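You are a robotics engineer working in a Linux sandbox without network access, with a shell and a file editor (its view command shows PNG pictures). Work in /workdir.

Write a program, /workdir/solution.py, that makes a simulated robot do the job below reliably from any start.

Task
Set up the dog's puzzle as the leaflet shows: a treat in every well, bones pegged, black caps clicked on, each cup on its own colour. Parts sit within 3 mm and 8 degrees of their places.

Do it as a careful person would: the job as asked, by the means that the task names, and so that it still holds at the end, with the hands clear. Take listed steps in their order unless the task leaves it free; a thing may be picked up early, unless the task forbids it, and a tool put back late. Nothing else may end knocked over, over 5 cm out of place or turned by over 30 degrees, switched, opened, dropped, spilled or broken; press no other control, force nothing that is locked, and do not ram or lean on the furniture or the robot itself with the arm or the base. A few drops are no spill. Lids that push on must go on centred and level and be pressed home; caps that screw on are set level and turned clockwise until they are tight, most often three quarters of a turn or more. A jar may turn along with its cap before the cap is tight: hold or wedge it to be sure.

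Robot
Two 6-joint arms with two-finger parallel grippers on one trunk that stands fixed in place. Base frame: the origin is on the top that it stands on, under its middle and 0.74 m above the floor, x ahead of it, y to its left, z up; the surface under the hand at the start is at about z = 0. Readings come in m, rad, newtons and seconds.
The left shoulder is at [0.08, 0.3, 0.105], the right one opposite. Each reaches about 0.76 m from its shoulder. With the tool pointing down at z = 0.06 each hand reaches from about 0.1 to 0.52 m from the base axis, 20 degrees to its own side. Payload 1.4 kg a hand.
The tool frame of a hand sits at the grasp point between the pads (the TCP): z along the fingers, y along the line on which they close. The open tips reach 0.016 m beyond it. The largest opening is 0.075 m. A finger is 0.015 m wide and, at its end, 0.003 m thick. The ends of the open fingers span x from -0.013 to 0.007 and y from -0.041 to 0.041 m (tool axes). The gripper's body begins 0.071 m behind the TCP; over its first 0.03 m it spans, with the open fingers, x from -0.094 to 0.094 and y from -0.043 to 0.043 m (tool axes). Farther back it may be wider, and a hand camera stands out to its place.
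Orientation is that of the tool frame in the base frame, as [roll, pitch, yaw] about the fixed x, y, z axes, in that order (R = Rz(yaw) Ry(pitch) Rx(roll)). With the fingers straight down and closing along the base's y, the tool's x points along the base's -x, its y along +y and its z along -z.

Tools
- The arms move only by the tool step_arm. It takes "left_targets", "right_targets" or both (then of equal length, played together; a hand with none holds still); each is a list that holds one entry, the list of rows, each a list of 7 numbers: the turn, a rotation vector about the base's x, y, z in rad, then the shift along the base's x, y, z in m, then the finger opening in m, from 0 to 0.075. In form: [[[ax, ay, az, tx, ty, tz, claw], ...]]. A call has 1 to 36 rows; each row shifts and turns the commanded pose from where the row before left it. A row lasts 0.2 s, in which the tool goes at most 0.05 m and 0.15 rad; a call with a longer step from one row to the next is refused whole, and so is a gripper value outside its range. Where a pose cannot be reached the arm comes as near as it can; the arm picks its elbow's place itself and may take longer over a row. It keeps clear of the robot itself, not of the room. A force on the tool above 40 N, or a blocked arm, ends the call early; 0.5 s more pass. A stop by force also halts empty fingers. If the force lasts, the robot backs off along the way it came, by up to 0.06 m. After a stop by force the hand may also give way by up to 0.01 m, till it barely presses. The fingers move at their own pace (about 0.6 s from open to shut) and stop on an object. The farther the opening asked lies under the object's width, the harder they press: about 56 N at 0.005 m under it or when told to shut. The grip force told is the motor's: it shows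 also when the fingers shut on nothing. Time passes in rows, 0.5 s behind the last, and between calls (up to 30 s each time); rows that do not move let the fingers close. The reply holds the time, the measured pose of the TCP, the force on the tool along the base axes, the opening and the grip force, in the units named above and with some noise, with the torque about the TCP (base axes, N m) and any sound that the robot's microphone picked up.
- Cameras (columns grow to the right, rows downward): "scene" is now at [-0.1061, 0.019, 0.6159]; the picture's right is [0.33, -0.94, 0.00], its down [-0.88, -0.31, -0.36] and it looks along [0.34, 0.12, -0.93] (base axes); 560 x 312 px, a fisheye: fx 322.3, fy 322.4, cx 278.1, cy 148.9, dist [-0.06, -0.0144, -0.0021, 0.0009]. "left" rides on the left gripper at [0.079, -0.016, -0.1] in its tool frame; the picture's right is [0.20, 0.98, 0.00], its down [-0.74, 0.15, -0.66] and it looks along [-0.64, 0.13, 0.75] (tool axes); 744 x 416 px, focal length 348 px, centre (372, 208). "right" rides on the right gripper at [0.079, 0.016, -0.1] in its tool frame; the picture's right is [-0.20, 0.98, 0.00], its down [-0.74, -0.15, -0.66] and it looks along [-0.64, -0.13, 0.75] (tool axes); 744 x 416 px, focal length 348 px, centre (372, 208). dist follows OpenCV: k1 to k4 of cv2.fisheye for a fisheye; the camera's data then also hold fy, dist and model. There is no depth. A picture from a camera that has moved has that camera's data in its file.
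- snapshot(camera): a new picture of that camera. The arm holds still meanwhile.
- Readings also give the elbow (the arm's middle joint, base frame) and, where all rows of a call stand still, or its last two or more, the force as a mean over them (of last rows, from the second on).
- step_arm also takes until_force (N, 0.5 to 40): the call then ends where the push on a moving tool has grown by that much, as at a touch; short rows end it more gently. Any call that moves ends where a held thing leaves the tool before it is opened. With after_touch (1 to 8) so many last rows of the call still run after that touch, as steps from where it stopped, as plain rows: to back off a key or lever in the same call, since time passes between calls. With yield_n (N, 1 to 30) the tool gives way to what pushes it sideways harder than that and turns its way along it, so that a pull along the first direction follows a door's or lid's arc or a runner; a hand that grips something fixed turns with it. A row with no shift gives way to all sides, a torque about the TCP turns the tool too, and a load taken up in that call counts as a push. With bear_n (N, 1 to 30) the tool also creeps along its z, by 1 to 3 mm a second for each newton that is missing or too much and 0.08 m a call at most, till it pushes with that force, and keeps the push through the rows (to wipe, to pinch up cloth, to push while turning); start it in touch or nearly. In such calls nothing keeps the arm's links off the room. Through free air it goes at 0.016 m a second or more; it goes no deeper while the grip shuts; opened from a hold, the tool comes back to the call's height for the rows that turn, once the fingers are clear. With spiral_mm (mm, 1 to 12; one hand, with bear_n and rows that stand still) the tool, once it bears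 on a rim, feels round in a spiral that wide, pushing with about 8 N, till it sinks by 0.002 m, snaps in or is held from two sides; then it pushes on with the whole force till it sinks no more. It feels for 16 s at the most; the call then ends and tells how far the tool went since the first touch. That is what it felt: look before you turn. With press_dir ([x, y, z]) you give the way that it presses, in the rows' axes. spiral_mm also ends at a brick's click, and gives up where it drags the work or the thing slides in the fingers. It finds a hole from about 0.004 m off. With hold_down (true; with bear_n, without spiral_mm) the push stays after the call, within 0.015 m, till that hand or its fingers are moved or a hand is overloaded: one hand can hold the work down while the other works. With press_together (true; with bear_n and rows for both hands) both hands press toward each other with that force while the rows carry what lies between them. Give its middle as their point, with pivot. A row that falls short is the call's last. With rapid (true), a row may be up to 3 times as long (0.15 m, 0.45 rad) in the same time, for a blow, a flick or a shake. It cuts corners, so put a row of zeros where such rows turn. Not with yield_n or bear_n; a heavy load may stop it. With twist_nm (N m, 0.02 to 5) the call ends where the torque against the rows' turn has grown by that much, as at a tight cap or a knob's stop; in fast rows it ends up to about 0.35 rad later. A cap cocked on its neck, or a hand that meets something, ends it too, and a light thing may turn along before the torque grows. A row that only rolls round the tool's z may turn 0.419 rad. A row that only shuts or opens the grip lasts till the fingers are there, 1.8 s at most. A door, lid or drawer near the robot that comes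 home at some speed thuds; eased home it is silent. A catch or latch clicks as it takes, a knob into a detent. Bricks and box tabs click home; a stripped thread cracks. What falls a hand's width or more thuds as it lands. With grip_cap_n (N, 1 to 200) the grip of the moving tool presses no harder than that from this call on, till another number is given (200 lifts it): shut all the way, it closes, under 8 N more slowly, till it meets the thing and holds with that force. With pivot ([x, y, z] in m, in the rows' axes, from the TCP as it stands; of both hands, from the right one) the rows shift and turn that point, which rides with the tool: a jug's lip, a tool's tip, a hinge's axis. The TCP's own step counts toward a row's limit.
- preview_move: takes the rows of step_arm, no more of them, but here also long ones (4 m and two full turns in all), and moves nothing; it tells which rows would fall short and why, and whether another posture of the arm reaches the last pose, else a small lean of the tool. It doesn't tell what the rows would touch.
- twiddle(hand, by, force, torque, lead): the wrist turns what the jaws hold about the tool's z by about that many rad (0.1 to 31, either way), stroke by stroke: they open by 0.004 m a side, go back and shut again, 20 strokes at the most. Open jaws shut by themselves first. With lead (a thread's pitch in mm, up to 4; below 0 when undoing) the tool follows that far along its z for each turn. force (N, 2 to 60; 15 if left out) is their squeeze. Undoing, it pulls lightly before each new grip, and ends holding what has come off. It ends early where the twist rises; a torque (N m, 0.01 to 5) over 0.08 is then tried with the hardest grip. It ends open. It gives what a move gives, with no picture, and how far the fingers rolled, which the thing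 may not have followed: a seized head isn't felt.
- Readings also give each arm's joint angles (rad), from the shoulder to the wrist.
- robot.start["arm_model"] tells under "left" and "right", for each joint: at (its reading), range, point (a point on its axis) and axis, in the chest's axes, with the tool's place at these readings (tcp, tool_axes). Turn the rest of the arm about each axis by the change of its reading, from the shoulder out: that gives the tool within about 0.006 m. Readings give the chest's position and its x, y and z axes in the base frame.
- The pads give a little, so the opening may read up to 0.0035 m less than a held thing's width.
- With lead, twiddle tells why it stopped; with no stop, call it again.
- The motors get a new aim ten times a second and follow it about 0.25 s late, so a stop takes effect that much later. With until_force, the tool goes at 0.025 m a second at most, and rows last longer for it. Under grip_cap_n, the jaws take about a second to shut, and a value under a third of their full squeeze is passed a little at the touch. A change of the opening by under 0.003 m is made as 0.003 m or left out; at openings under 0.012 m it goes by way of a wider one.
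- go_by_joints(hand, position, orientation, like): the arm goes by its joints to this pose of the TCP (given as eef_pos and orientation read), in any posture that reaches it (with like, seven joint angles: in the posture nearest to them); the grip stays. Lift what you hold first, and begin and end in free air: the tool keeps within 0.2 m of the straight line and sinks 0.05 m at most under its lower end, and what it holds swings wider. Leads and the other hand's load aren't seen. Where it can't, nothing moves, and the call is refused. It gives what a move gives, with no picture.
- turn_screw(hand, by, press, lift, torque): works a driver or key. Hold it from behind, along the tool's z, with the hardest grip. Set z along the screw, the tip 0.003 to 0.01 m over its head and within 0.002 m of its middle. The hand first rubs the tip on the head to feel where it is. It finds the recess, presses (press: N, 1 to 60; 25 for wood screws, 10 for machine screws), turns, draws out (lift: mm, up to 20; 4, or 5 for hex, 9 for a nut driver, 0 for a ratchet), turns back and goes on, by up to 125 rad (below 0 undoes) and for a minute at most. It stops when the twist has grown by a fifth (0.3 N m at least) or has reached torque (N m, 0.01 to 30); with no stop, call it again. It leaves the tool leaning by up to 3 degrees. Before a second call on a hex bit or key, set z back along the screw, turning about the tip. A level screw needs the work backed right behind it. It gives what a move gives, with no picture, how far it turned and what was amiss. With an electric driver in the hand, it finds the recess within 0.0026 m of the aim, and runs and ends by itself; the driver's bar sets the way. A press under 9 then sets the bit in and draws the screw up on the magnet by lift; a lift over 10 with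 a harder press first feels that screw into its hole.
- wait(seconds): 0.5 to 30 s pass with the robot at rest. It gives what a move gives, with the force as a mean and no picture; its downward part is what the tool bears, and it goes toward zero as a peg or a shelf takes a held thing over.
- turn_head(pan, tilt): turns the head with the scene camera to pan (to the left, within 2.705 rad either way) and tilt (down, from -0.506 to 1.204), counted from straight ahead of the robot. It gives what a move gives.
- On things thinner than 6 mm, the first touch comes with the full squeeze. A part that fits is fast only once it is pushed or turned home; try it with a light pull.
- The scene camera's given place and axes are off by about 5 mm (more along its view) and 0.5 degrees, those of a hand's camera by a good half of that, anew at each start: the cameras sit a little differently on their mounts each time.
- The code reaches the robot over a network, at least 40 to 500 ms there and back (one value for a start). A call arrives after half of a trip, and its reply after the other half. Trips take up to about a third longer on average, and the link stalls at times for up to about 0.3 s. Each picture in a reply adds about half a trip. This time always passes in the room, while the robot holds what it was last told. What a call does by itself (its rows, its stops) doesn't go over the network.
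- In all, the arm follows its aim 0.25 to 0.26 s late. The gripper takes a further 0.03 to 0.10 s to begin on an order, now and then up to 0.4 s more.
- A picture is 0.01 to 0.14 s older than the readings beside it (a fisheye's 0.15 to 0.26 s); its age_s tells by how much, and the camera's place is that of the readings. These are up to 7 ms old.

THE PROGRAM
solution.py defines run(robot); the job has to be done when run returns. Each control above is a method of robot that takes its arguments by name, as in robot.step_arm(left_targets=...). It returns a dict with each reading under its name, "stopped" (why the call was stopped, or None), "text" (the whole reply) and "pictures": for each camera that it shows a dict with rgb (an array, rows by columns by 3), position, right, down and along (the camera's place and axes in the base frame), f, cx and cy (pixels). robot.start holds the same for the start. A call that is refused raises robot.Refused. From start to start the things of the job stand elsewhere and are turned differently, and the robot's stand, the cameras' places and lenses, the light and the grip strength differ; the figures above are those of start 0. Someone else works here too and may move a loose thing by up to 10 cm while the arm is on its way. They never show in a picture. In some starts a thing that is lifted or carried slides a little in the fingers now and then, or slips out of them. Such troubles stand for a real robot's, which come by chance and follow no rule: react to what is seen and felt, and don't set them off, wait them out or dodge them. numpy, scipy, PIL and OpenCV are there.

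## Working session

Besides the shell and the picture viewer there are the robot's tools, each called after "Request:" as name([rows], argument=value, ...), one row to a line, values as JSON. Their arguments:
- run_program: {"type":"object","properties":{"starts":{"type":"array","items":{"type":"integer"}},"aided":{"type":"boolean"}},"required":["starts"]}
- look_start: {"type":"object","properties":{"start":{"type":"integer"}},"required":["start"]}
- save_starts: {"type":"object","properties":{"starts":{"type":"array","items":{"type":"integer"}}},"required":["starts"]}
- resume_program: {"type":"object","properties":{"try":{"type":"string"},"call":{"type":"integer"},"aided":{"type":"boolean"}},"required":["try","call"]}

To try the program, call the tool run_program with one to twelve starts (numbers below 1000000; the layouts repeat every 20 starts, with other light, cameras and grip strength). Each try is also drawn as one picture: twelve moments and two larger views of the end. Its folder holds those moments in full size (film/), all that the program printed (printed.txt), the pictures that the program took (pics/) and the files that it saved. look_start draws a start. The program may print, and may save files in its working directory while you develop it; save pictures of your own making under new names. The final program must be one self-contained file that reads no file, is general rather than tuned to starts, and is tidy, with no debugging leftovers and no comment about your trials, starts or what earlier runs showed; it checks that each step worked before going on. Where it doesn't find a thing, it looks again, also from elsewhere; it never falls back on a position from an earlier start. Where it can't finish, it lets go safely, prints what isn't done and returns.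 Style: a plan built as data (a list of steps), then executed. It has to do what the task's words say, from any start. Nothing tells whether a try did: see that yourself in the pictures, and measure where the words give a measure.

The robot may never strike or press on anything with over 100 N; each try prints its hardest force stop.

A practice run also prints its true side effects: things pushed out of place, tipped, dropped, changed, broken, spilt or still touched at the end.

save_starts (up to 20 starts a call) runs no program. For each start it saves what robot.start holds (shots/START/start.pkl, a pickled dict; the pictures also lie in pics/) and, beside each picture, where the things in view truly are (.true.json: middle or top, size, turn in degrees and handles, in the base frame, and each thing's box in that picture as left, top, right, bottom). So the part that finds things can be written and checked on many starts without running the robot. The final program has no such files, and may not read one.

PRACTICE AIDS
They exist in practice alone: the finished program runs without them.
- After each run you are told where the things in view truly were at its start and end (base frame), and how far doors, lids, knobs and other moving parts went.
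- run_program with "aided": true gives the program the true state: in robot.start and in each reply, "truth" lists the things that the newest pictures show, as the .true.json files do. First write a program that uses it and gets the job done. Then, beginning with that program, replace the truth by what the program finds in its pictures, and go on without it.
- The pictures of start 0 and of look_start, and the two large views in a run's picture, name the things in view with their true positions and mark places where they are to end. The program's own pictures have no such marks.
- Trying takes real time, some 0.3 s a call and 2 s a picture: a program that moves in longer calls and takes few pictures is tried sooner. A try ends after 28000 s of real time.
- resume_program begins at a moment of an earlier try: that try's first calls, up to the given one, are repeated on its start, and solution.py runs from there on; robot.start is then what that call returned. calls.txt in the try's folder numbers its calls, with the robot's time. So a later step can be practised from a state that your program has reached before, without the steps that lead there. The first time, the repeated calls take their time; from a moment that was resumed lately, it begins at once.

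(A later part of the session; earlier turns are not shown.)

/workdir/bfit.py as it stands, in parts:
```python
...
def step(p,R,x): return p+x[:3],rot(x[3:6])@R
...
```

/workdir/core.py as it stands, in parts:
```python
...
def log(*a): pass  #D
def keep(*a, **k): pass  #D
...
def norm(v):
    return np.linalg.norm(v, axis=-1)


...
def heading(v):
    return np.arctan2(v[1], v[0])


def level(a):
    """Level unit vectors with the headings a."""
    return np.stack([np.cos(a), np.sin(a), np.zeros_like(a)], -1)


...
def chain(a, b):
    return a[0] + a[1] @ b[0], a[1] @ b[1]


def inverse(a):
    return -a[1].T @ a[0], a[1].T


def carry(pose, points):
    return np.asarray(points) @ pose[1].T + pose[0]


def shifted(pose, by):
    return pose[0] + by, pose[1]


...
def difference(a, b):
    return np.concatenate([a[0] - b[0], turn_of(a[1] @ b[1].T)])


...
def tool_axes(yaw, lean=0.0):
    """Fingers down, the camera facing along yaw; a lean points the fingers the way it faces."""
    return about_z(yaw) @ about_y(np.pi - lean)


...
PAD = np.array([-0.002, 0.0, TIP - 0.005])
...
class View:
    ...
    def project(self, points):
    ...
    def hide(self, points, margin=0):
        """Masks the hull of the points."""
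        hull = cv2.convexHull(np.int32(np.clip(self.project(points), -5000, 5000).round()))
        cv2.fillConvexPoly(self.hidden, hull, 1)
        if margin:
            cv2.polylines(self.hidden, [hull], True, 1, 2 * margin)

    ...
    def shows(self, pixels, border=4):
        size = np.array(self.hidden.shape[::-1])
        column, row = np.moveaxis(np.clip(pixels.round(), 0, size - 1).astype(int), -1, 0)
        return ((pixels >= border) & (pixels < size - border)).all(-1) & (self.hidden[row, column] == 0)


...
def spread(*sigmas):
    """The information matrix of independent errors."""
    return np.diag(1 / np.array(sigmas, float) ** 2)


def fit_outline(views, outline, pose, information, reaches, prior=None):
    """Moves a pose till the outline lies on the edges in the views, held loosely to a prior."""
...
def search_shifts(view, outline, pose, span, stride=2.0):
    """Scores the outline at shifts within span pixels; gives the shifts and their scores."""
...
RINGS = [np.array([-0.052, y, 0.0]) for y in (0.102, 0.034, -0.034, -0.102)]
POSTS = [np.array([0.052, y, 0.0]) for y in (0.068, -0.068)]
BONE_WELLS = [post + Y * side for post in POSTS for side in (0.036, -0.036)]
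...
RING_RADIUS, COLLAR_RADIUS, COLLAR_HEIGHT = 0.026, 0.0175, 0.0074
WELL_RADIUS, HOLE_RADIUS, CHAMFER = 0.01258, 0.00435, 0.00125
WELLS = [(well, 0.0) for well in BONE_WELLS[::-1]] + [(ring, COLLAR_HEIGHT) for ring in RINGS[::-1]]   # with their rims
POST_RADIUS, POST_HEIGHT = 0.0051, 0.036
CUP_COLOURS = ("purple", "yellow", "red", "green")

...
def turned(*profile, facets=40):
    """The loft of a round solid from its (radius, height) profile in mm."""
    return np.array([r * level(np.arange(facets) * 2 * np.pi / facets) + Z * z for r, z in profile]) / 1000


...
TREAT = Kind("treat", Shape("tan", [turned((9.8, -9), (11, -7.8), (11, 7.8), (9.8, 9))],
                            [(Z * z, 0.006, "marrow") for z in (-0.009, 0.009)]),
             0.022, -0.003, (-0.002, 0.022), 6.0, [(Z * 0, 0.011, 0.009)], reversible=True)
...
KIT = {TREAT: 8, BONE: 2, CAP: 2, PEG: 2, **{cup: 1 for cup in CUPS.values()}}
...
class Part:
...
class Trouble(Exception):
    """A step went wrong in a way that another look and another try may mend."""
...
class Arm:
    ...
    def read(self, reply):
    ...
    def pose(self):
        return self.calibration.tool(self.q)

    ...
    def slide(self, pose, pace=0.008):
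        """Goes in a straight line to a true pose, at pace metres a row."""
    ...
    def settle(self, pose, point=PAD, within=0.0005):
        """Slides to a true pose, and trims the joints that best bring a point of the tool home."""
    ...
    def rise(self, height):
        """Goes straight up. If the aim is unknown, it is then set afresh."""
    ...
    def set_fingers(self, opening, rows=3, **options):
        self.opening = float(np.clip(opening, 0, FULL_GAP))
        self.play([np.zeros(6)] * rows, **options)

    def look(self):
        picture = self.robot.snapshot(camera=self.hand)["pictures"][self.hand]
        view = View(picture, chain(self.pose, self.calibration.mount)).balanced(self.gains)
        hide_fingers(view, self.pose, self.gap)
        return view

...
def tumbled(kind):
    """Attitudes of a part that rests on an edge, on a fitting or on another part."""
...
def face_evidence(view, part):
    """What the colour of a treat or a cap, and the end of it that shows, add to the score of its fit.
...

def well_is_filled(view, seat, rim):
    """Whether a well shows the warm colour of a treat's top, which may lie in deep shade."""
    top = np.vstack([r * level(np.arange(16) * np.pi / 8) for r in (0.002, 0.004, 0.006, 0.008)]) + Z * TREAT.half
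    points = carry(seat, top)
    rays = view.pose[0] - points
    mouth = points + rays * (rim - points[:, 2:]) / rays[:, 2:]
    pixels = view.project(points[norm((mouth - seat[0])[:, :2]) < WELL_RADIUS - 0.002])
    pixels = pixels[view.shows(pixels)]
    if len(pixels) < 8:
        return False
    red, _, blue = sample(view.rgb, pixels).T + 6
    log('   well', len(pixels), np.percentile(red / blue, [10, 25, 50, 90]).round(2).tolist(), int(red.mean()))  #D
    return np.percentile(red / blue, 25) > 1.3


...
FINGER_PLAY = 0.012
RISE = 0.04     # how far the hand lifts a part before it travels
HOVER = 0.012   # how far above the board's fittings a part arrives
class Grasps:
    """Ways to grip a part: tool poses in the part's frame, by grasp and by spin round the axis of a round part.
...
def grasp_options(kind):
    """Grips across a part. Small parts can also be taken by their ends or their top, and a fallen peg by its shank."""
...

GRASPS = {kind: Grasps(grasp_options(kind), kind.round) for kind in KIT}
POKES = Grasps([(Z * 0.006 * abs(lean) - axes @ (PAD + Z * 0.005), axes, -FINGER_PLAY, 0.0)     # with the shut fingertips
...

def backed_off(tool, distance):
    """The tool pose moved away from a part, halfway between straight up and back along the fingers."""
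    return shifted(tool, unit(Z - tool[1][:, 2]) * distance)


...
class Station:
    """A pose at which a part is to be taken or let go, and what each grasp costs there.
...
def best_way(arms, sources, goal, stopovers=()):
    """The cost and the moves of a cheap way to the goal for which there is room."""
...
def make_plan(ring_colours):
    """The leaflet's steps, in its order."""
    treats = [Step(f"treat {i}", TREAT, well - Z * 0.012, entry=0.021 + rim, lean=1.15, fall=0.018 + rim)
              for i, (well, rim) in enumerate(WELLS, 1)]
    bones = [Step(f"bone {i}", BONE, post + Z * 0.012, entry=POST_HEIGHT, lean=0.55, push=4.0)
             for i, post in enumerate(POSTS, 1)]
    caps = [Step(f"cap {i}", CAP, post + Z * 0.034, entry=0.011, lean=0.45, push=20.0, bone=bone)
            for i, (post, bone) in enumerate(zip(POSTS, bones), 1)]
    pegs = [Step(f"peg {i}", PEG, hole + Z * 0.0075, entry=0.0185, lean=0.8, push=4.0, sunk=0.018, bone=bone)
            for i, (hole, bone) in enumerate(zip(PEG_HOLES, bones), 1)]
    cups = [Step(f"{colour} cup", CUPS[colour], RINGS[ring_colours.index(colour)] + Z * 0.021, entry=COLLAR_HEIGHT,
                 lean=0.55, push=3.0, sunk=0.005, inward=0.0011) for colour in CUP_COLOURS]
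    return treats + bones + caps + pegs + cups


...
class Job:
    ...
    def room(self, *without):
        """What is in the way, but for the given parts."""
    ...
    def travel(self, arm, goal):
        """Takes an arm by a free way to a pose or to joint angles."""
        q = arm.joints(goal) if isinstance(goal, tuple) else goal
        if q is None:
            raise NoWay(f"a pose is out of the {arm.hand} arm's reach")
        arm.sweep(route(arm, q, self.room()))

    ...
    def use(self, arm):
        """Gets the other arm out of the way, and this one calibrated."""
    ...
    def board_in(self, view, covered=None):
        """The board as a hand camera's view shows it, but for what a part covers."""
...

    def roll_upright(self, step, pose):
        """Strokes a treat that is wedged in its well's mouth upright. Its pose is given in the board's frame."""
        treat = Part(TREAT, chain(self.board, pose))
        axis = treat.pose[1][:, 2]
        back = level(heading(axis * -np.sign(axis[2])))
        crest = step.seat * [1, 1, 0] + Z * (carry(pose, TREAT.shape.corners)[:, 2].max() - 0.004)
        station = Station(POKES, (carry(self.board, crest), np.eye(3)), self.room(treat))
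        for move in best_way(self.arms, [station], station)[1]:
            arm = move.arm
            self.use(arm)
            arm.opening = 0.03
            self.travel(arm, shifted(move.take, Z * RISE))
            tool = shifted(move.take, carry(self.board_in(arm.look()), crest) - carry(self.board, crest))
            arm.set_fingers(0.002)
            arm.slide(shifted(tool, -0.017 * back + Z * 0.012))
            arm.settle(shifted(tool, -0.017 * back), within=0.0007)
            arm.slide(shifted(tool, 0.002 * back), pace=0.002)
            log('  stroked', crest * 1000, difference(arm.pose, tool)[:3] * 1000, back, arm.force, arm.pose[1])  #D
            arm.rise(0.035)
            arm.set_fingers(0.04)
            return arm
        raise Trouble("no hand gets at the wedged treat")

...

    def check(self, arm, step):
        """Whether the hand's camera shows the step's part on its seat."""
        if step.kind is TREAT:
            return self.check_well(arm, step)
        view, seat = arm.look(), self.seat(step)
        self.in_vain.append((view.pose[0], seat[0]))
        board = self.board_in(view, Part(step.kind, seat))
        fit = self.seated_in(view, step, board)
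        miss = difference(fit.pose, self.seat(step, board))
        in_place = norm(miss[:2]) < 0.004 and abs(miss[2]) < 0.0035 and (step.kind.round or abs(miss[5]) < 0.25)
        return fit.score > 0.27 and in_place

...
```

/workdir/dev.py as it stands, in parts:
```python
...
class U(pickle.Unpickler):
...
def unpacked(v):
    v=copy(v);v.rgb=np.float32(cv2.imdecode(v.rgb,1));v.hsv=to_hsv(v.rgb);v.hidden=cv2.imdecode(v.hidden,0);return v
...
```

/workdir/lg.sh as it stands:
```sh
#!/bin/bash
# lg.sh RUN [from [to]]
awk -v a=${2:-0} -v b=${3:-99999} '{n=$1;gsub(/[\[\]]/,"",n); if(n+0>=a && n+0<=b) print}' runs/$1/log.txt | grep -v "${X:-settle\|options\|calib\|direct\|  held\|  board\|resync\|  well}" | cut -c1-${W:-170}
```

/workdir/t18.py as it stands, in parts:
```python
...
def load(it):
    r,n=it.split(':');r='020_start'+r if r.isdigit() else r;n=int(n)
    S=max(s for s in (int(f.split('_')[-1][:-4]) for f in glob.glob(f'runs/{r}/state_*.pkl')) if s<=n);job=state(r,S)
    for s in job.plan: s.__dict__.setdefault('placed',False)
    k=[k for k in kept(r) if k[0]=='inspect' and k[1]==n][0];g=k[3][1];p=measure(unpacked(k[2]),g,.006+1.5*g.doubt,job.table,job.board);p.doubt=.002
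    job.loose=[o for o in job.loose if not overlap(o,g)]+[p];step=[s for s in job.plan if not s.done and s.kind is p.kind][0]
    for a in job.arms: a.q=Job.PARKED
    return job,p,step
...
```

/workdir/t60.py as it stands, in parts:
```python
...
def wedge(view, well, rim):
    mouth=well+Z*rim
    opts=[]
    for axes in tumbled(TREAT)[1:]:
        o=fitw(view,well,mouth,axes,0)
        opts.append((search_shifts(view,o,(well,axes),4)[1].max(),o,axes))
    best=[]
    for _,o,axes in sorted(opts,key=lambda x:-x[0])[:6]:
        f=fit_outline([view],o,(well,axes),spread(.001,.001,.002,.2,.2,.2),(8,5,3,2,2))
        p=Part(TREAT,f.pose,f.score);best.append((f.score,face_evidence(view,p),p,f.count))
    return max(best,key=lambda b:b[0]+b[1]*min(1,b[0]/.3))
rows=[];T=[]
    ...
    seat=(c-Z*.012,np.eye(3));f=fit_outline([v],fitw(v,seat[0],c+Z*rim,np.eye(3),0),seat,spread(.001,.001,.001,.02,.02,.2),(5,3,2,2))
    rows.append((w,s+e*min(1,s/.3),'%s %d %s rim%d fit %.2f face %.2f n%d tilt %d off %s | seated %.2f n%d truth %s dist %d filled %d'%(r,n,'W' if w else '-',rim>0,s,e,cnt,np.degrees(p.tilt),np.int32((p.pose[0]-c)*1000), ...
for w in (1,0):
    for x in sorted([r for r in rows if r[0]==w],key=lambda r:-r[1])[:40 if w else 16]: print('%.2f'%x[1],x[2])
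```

```bash
cd /workdir; python3 - <<'E'
s=open('t60.py').read()
s=s.replace("key=lambda b:b[0]+b[1]*min(1,b[0]/.3)","key=lambda b:b[0]").replace("rows.append((w,s+e*min(1,s/.3),","rows.append((w,s-f.score,").replace("[:40 if w else 16]","[(-8 if w else 0):(99 if w else 10)]")
open('t60.py','w').write(s)
E
python3 t60.py
```

```text
0.59 031_start347 278 W rim0 fit 0.72 face 0.10 n53 tilt 101 off [0 0 0] | seated 0.13 n60 truth (0.039, 79) dist 203 filled 1
0.58 031_start358 320 W rim0 fit 0.75 face -0.01 n46 tilt 89 off [0 0 0] | seated 0.17 n60 truth (0.04, 66) dist 248 filled 1
0.57 031_start347 146 W rim0 fit 0.64 face -0.02 n42 tilt 44 off [0 0 0] | seated 0.07 n50 truth (0.038, 80) dist 242 filled 1
0.56 031_start358 274 W rim0 fit 0.68 face -0.14 n65 tilt 64 off [0 0 0] | seated 0.12 n59 truth (0.04, 65) dist 190 filled 1
0.55 031_start358 176 W rim0 fit 0.68 face -0.39 n28 tilt 76 off [0 0 0] | seated 0.13 n10 truth (0.04, 64) dist 245 filled 0
0.54 034_start210 230 W rim1 fit 0.72 face 0.15 n52 tilt 43 off [0 0 0] | seated 0.18 n58 truth (0.04, 137) dist 185 filled 1
0.27 031_start347 331 W rim0 fit 0.30 face -0.39 n97 tilt 19 off [0 0 0] | seated 0.03 n70 truth (0.039, 79) dist 172 filled 0
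0.27 031_start347 328 W rim0 fit 0.35 face 0.18 n87 tilt 80 off [0 0 0] | seated 0.08 n70 truth (0.039, 79) dist 171 filled 0
0.04 031_start342 193 - rim1 fit 0.10 face -0.25 n68 tilt 21 off [0 0 0] | seated 0.06 n55 truth (0.027, 0) dist 167 filled 1
0.04 031_start342 178 - rim1 fit 0.16 face -0.26 n42 tilt 103 off [ 0  1 -1] | seated 0.12 n56 truth (0.027, 0) dist 167 filled 1
0.03 026_start201 162 - rim1 fit 0.49 face -0.09 n82 tilt 10 off [-1  2 -4] | seated 0.46 n82 truth None dist 188 filled 1
0.01 031_start346 174 - rim1 fit 0.35 face -0.04 n96 tilt 6 off [-1  0 -3] | seated 0.33 n96 truth (0.027, 180) dist 170 filled 1
0.01 026_start143 184 - rim1 fit 0.11 face -0.07 n42 tilt 89 off [0 0 0] | seated 0.10 n54 truth None dist 172 filled 1
0.00 031_start346 242 - rim1 fit 0.07 face -0.25 n60 tilt 70 off [1 0 0] | seated 0.07 n76 truth (0.027, 180) dist 166 filled 1
0.00 026_start166 205 - rim1 fit 0.18 face -0.09 n77 tilt 32 off [ 0 -2 -2] | seated 0.18 n68 truth (0.027, 180) dist 172 filled 1
0.00 031_start358 118 - rim0 fit 0.00 face -0.16 n61 tilt 44 off [0 0 0] | seated 0.00 n62 truth None dist 169 filled 0
0.00 026_start210 59 - rim0 fit 0.00 face -0.24 n97 tilt 22 off [0 0 0] | seated 0.00 n79 truth None dist 184 filled 0
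0.00 031_start347 198 - rim1 fit 0.00 face -0.09 n76 tilt 22 off [0 0 0] | seated 0.00 n69 truth None dist 184 filled 0
```

```bash
cd /workdir; python3 - <<'E'
f='src/d_survey.py'
s=open(f).read()
a=s.index('def well_is_filled'); b=s.index('    pixels = pixels[view.shows(pixels)]',a)
s=s[:a]+'''def shows_in_well(points, eye, mouth, radius):
    """Whether points stand over a well's mouth, or can be seen through it."""
    rays = eye - points
    crossings = points + rays * (mouth[2] - points[:, 2:]) / rays[:, 2:]
    return (points[:, 2] > mouth[2]) | (norm((crossings - mouth)[:, :2]) < radius)


def wedged_treat(view, seat, mouth):
    """The pose of a treat that is stuck at a slant in a well, if that fits the view far better than a seated one."""
    def outline_at(pose):
        def outline(eye):
            samples = TREAT.shape(eye)
            return samples[shows_in_well(carry(pose, samples[:, :3]), view.pose[0], mouth, WELL_RADIUS + CHAMFER)]
        return outline

    def fitted(pose, lean):
        fit = fit_outline([view], outline_at(pose), pose, spread(0.001, 0.001, 0.002, lean, lean, 0.2), (8, 5, 3, 2, 2))
        return Part(TREAT, fit.pose, fit.score)

    poses = sorted(((seat[0] + Z * TREAT_DEPTH, axes) for axes in tumbled(TREAT)[1:]),
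                   key=lambda pose: -search_shifts(view, outline_at(pose), pose, 4)[1].max())
    treat = max((fitted(pose, 0.2) for pose in poses[:6]), key=lambda part: part.score + face_evidence(view, part))
    log('   wedged? %.2f %.2f' % (treat.score, fitted(seat, 0.02).score), np.degrees(treat.tilt))  #D
    return treat.pose if treat.score > max(fitted(seat, 0.02).score + 0.3, 0.5) else None


def well_is_filled(view, seat, mouth):
    """Whether a well shows the warm colour of a treat's top, which may lie in deep shade."""
    top = np.vstack([r * level(np.arange(16) * np.pi / 8) for r in (0.002, 0.004, 0.006, 0.008)]) + Z * TREAT.half
    points = carry(seat, top)
    pixels = view.project(points[shows_in_well(points, view.pose[0], mouth, WELL_RADIUS - 0.002)])
'''+s[b:]
open(f,'w').write(s)

f='src/b_vision.py'
s=open(f).read()
s=s.replace("POST_RADIUS, POST_HEIGHT = 0.0051, 0.036\n","TREAT_DEPTH = 0.012     # of a seated treat's middle, under the board's top\nPOST_RADIUS, POST_HEIGHT = 0.0051, 0.036\n")
s=s.replace("WELLS = [(well, 0.0) for well in BONE_WELLS[::-1]] + [(ring, COLLAR_HEIGHT) for ring in RINGS[::-1]]   # with their rims","WELLS = [(well, 0.0) for well in BONE_WELLS[::-1]] + [(ring, COLLAR_HEIGHT) for ring in RINGS[::-1]]    # and rims")
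open(f,'w').write(s)

f='src/f_moves.py'
s=open(f).read()
a=s.index('GRASPS = '); b=s.index('def backed_off')
s=s[:a]+'''def stroke_options():
    """Ways to stroke over a point with the tips of the shut fingers."""
    for pitch, yaw in product((-0.15, 0.0, 0.15, 0.3, 0.45), np.arange(24) * np.pi / 12):
        axes = tool_axes(yaw, pitch)
        yield Z * 0.006 * abs(pitch) - axes @ (PAD + Z * 0.005), axes, -FINGER_PLAY, 0.0


GRASPS = {kind: Grasps(grasp_options(kind), kind.round) for kind in KIT}
STROKES = Grasps(stroke_options(), False)


'''+s[b:]
open(f,'w').write(s)

f='src/g_job.py'
s=open(f).read()
s=s.replace("TREAT, well - Z * 0.012, entry","TREAT, well - Z * TREAT_DEPTH, entry")
a=s.index('    def roll_upright'); b=s.index('    def check(self')
s=s[:a]+'''    def stroke_upright(self, mouth, pose):
        """Strokes a wedged treat upright by its crest; mouth and pose are in the board's frame. Gives the arm."""
        axis = pose[1][:, 2]
        back = level(heading(axis * -np.sign(axis[2])))
        crest = np.append(mouth[:2], max(carry(pose, TREAT.shape.corners)[:, 2].max() - 0.004, mouth[2] + 0.002))
        start, end = (Station(STROKES, (carry(self.board, crest + back * along), np.eye(3)), self.room(
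            Part(TREAT, chain(self.board, pose)))) for along in (-0.017, 0.002))
        for move in best_way(self.arms, [start], end)[1]:
            arm = move.arm
            self.use(arm)
            arm.opening = 0.03
            self.travel(arm, shifted(move.take, Z * RISE))
            shift = carry(self.board_in(arm.look()), crest) - carry(self.board, crest)
            arm.set_fingers(0.002)
            arm.slide(shifted(move.take, shift + Z * HOVER))
            arm.settle(shifted(move.take, shift), within=0.0007)
            arm.slide(shifted(move.leave, shift), pace=0.002)
            log('  stroked', crest * 1000, difference(arm.pose, shifted(move.leave, shift))[:3] * 1000, back, arm.force)  #D
            arm.rise(0.035)
            arm.set_fingers(0.04)
            return arm
        raise Trouble("no hand gets at the wedged treat")

    def check_well(self, arm, step):
        """Whether the step's well holds a treat. One that is wedged in it is first helped in."""
        mouth = step.seat + Z * (step.entry - TREAT.half)
        for _ in range(4):
            view = arm.look()
            self.in_vain.append((view.pose[0], self.seat(step)[0]))
            board = self.board_in(view)
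            for post in POSTS:
                view.hide(carry(board, post + turned((6, 0), (6, 37)).reshape(-1, 3)), margin=1)
            keep('after', view, [Part(TREAT, self.seat(step, board))], self)  #D
            wedged = wedged_treat(view, self.seat(step, board), carry(board, mouth))
            if wedged is None:
                return well_is_filled(view, self.seat(step, board), carry(board, mouth))
            arm = self.stroke_upright(mouth, chain(inverse(board), wedged))
        raise Trouble("the treat stays wedged in its well")

'''+s[b:]
s=s.replace('''        start, end = (Station(STROKES, (carry(self.board, crest + back * along), np.eye(3)), self.room(
            Part(TREAT, chain(self.board, pose)))) for along in (-0.017, 0.002))
''','''        room = self.room(Part(TREAT, chain(self.board, pose)))
        start, end = (Station(STROKES, (carry(self.board, crest + back * along), np.eye(3)), room)
                      for along in (-0.017, 0.002))
''')
open(f,'w').write(s)
E
./build.sh; cat > t61.py <<'E'
from dev import *
import core
core.log=lambda *a:None
D=U(open('/tmp/wells.pkl','rb')).load()
from collections import Counter
C=Counter()
for r,n,v,board,well,rim,t,w,mine in D:
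    v=unpacked(v)
    for post in POSTS: v.hide(carry(board, post + turned((6, 0), (6, 37)).reshape(-1, 3)), margin=1)
    seat=chain(board,(well-Z*.012,np.eye(3)));m=carry(board,well+Z*rim)
    p=wedged_treat(v,seat,m);f=well_is_filled(v,seat,m)
    C[w,p is not None,bool(f)]+=1
    if w: 
        a=p and p[1][:,2]*np.sign(p[1][2,2])
        print(r,n,t,p and (int(np.degrees(np.arccos(a[2]))),int(np.degrees(heading(a)))))
print(C)
E
python3 t61.py; cp res.py solution.py
```

```text
026_start210 223 (0.04, 137) (43, 22)
026_start210 394 (0.04, 137) (38, 18)
026_start210 396 (0.04, 137) (35, 15)
026_start210 401 (0.04, 137) (36, 16)
026_start210 420 (0.04, 137) (39, 21)
026_start210 423 (0.04, 137) (36, 18)
026_start210 428 (0.04, 137) (37, 19)
031_start347 146 (0.038, 80) (79, 112)
031_start347 156 (0.038, 80) (79, 110)
031_start347 209 (0.039, 80) (79, 111)
031_start347 217 (0.039, 80) (79, 111)
031_start347 229 (0.039, 80) (79, 111)
031_start347 236 (0.039, 80) (79, 111)
031_start347 278 (0.039, 79) (78, 111)
031_start347 328 (0.039, 79) None
031_start347 331 (0.039, 79) None
031_start358 85 (0.039, 63) (62, 24)
031_start358 123 (0.04, 64) (64, 23)
031_start358 148 (0.04, 64) (64, 22)
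031_start358 174 (0.04, 64) (64, 23)
031_start358 176 (0.04, 64) (88, 112)
031_start358 184 (0.04, 65) (88, -36)
031_start358 187 (0.04, 65) (67, 22)
031_start358 195 (0.04, 65) (69, 22)
031_start358 210 (0.04, 65) (61, 25)
031_start358 217 (0.04, 65) (59, 28)
031_start358 274 (0.04, 65) (64, 23)
031_start358 279 (0.04, 65) (65, 23)
031_start358 281 (0.04, 65) (68, 17)
031_start358 313 (0.04, 66) (65, 23)
031_start358 315 (0.04, 66) (66, 22)
031_start358 320 (0.04, 66) (68, -82)
031_start358 330 (0.04, 66) (68, -81)
031_start358 340 (0.04, 66) (68, 22)
031_start358 350 (0.04, 66) (70, 22)
034_start210 230 (0.04, 137) (43, 21)
032_start358 85 (0.039, 63) (62, 23)
033_start358 85 (0.039, 63) (62, 24)
Counter({(False, False, True): 157, (True, True, True): 33, (False, False, False): 16, (True, True, False): 3, (True, False, False): 2})
```

Request:
resume_program(try="026_start210", call=224, aided=true)

```text
start 210: the program ran to its end; ended at 756 s after 30 calls; force stops 0; side effects: none; picture: runs/035_start210/film.png
truly, at the start (base frame, m): marrow treat middle [0.169, -0.024, 0.013], turned -7.0 degrees; marrow treat middle [0.159, -0.089, 0.011], turned 94.0 degrees; marrow treat middle [0.259, 0.158, 0.018], turned 21.0 degrees; marrow treat middle [0.262, 0.036, 0.018], turned 174.0 degrees; marrow treat middle [0.302, 0.158, 0.018], turned -127.0 degrees; marrow treat middle [0.387, 0.114, 0.018], turned -104.0 degrees; marrow treat middle [0.298, 0.005, 0.018], turned -90.0 degrees; marrow treat middle [0.293, -0.056, 0.018], turned -90.0 degrees; green puzzle cup middle [0.45, -0.069, 0.03], turned -91.0 degrees; red puzzle cup middle [0.324, 0.058, 0.03], turned 89.0 degrees; yellow puzzle cup middle [0.353, -0.042, 0.03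], turned 111.0 degrees; purple puzzle cup middle [0.419, 0.045, 0.03], turned -40.0 degrees; bone paddle middle [0.455, -0.48, 0.021], turned -90.0 degrees; lock peg middle [0.437, -0.35, 0.028], turned -43.0 degrees; bone paddle middle [0.37, -0.48, 0.021], turned -90.0 degrees; black post cap middle [0.093, -0.461, 0.009], turned -156.0 degrees
truly, at the end (base frame, m): marrow treat middle [0.253, -0.129, 0.027], turned -173.0 degrees; marrow treat middle [0.255, -0.196, 0.027], turned -139.0 degrees; marrow treat middle [0.253, -0.264, 0.027], turned -61.0 degrees; marrow treat middle [0.357, -0.262, 0.027], turned 18.0 degrees; marrow treat middle [0.358, -0.125, 0.027], turned 178.0 degrees; marrow treat middle [0.254, -0.331, 0.027], turned 179.0 degrees; marrow treat middle [0.357, -0.199, 0.027], turned -159.0 degrees; marrow treat middle [0.358, -0.335, 0.027], turned -107.0 degrees; green puzzle cup middle [0.45, -0.069, 0.03], turned -91.0 degrees; red puzzle cup middle [0.324, 0.058, 0.03], turned 89.0 degrees; yellow puzzle cup middle [0.353, -0.042, 0.03], turned 111.0 degrees; purple puzzle cup middle [0.419, 0.045, 0.03], turned -40.0 degrees; bone paddle middle [0.455, -0.48, 0.021], turned -90.0 degrees; lock peg middle [0.437, -0.35, 0.028], turned -43.0 degrees; bone paddle middle [0.37, -0.48, 0.021], turned -90.0 degrees; lock peg middle [0.352, -0.584, 0.028], turned 57.0 degrees
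026_start210 224
calls 254 cpu 7 MB 184
```

```bash
cd /workdir; X=zzz ./lg.sh 035_start210
```

```text
[224] == treat 8 cpu 0
[230]   board 0.76 281 [-0.7  0.6  0. ] [0.2 0.3 0. ]
[230]     truth-found [ 3.2 -2.1 12.3] tilt 137
[230]    wedged? 0.70 0.18 43.305430665971976
[230]   way -1.36 after 8 [('r', 27, [249, -127])]
[232]   board 0.70 255 [-0.2  0.2  0.1] [0.2 0.3 0. ]
[235]    settle [-0.6 -0.5 -0.3] [-0.3  0.1  0. ]
[236]    settle [-0.3 -0.2 -0.3] [-0.2  0.1  0. ]
[237]   stroked [-52.  102.    9.9] [11.1  5.1 -1.2] [-0.9 -0.4  0. ] [2.  2.7 2.2]
[240]   board 0.70 256 [-0.5  1.1  0.1] [0.2 0.2 0.1]
[240]     truth-found [ 3.2 -2.5 12.3] tilt 141
[240]    wedged? 0.74 0.13 39.47827224815565
[240]   way -1.34 after 12 [('r', 27, [249, -127])]
[242]   board 0.71 259 [-0.9  0.6 -0.1] [ 0.3  0.3 -0. ]
[245]    settle [ 0.3  0.4 -1.3] [ 0.1 -0.2 -0.1]
[246]    settle [ 0.3  0.2 -0.5] [ 0.1 -0.2 -0.1]
[247]   stroked [-52.  102.    9.7] [ 3.2  2.8 -2.1] [-0.9 -0.5  0. ] [1.1 0.5 0.7]
[250]   board 0.70 266 [-0.7  1.5 -0.3] [0.3 0.3 0.1]
[250]     truth-found [ 2.5 -3.9 -0.5] tilt 180
[250]    wedged? 0.09 0.14 47.726210607152986
[250]    well 56 [1.93, 2.03, 2.14, 2.33] 31
[254]  board again 0.63 [-0.  -0.1  0. ] [-0.  -0.  -0.1]
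[254] end cpu 7
```

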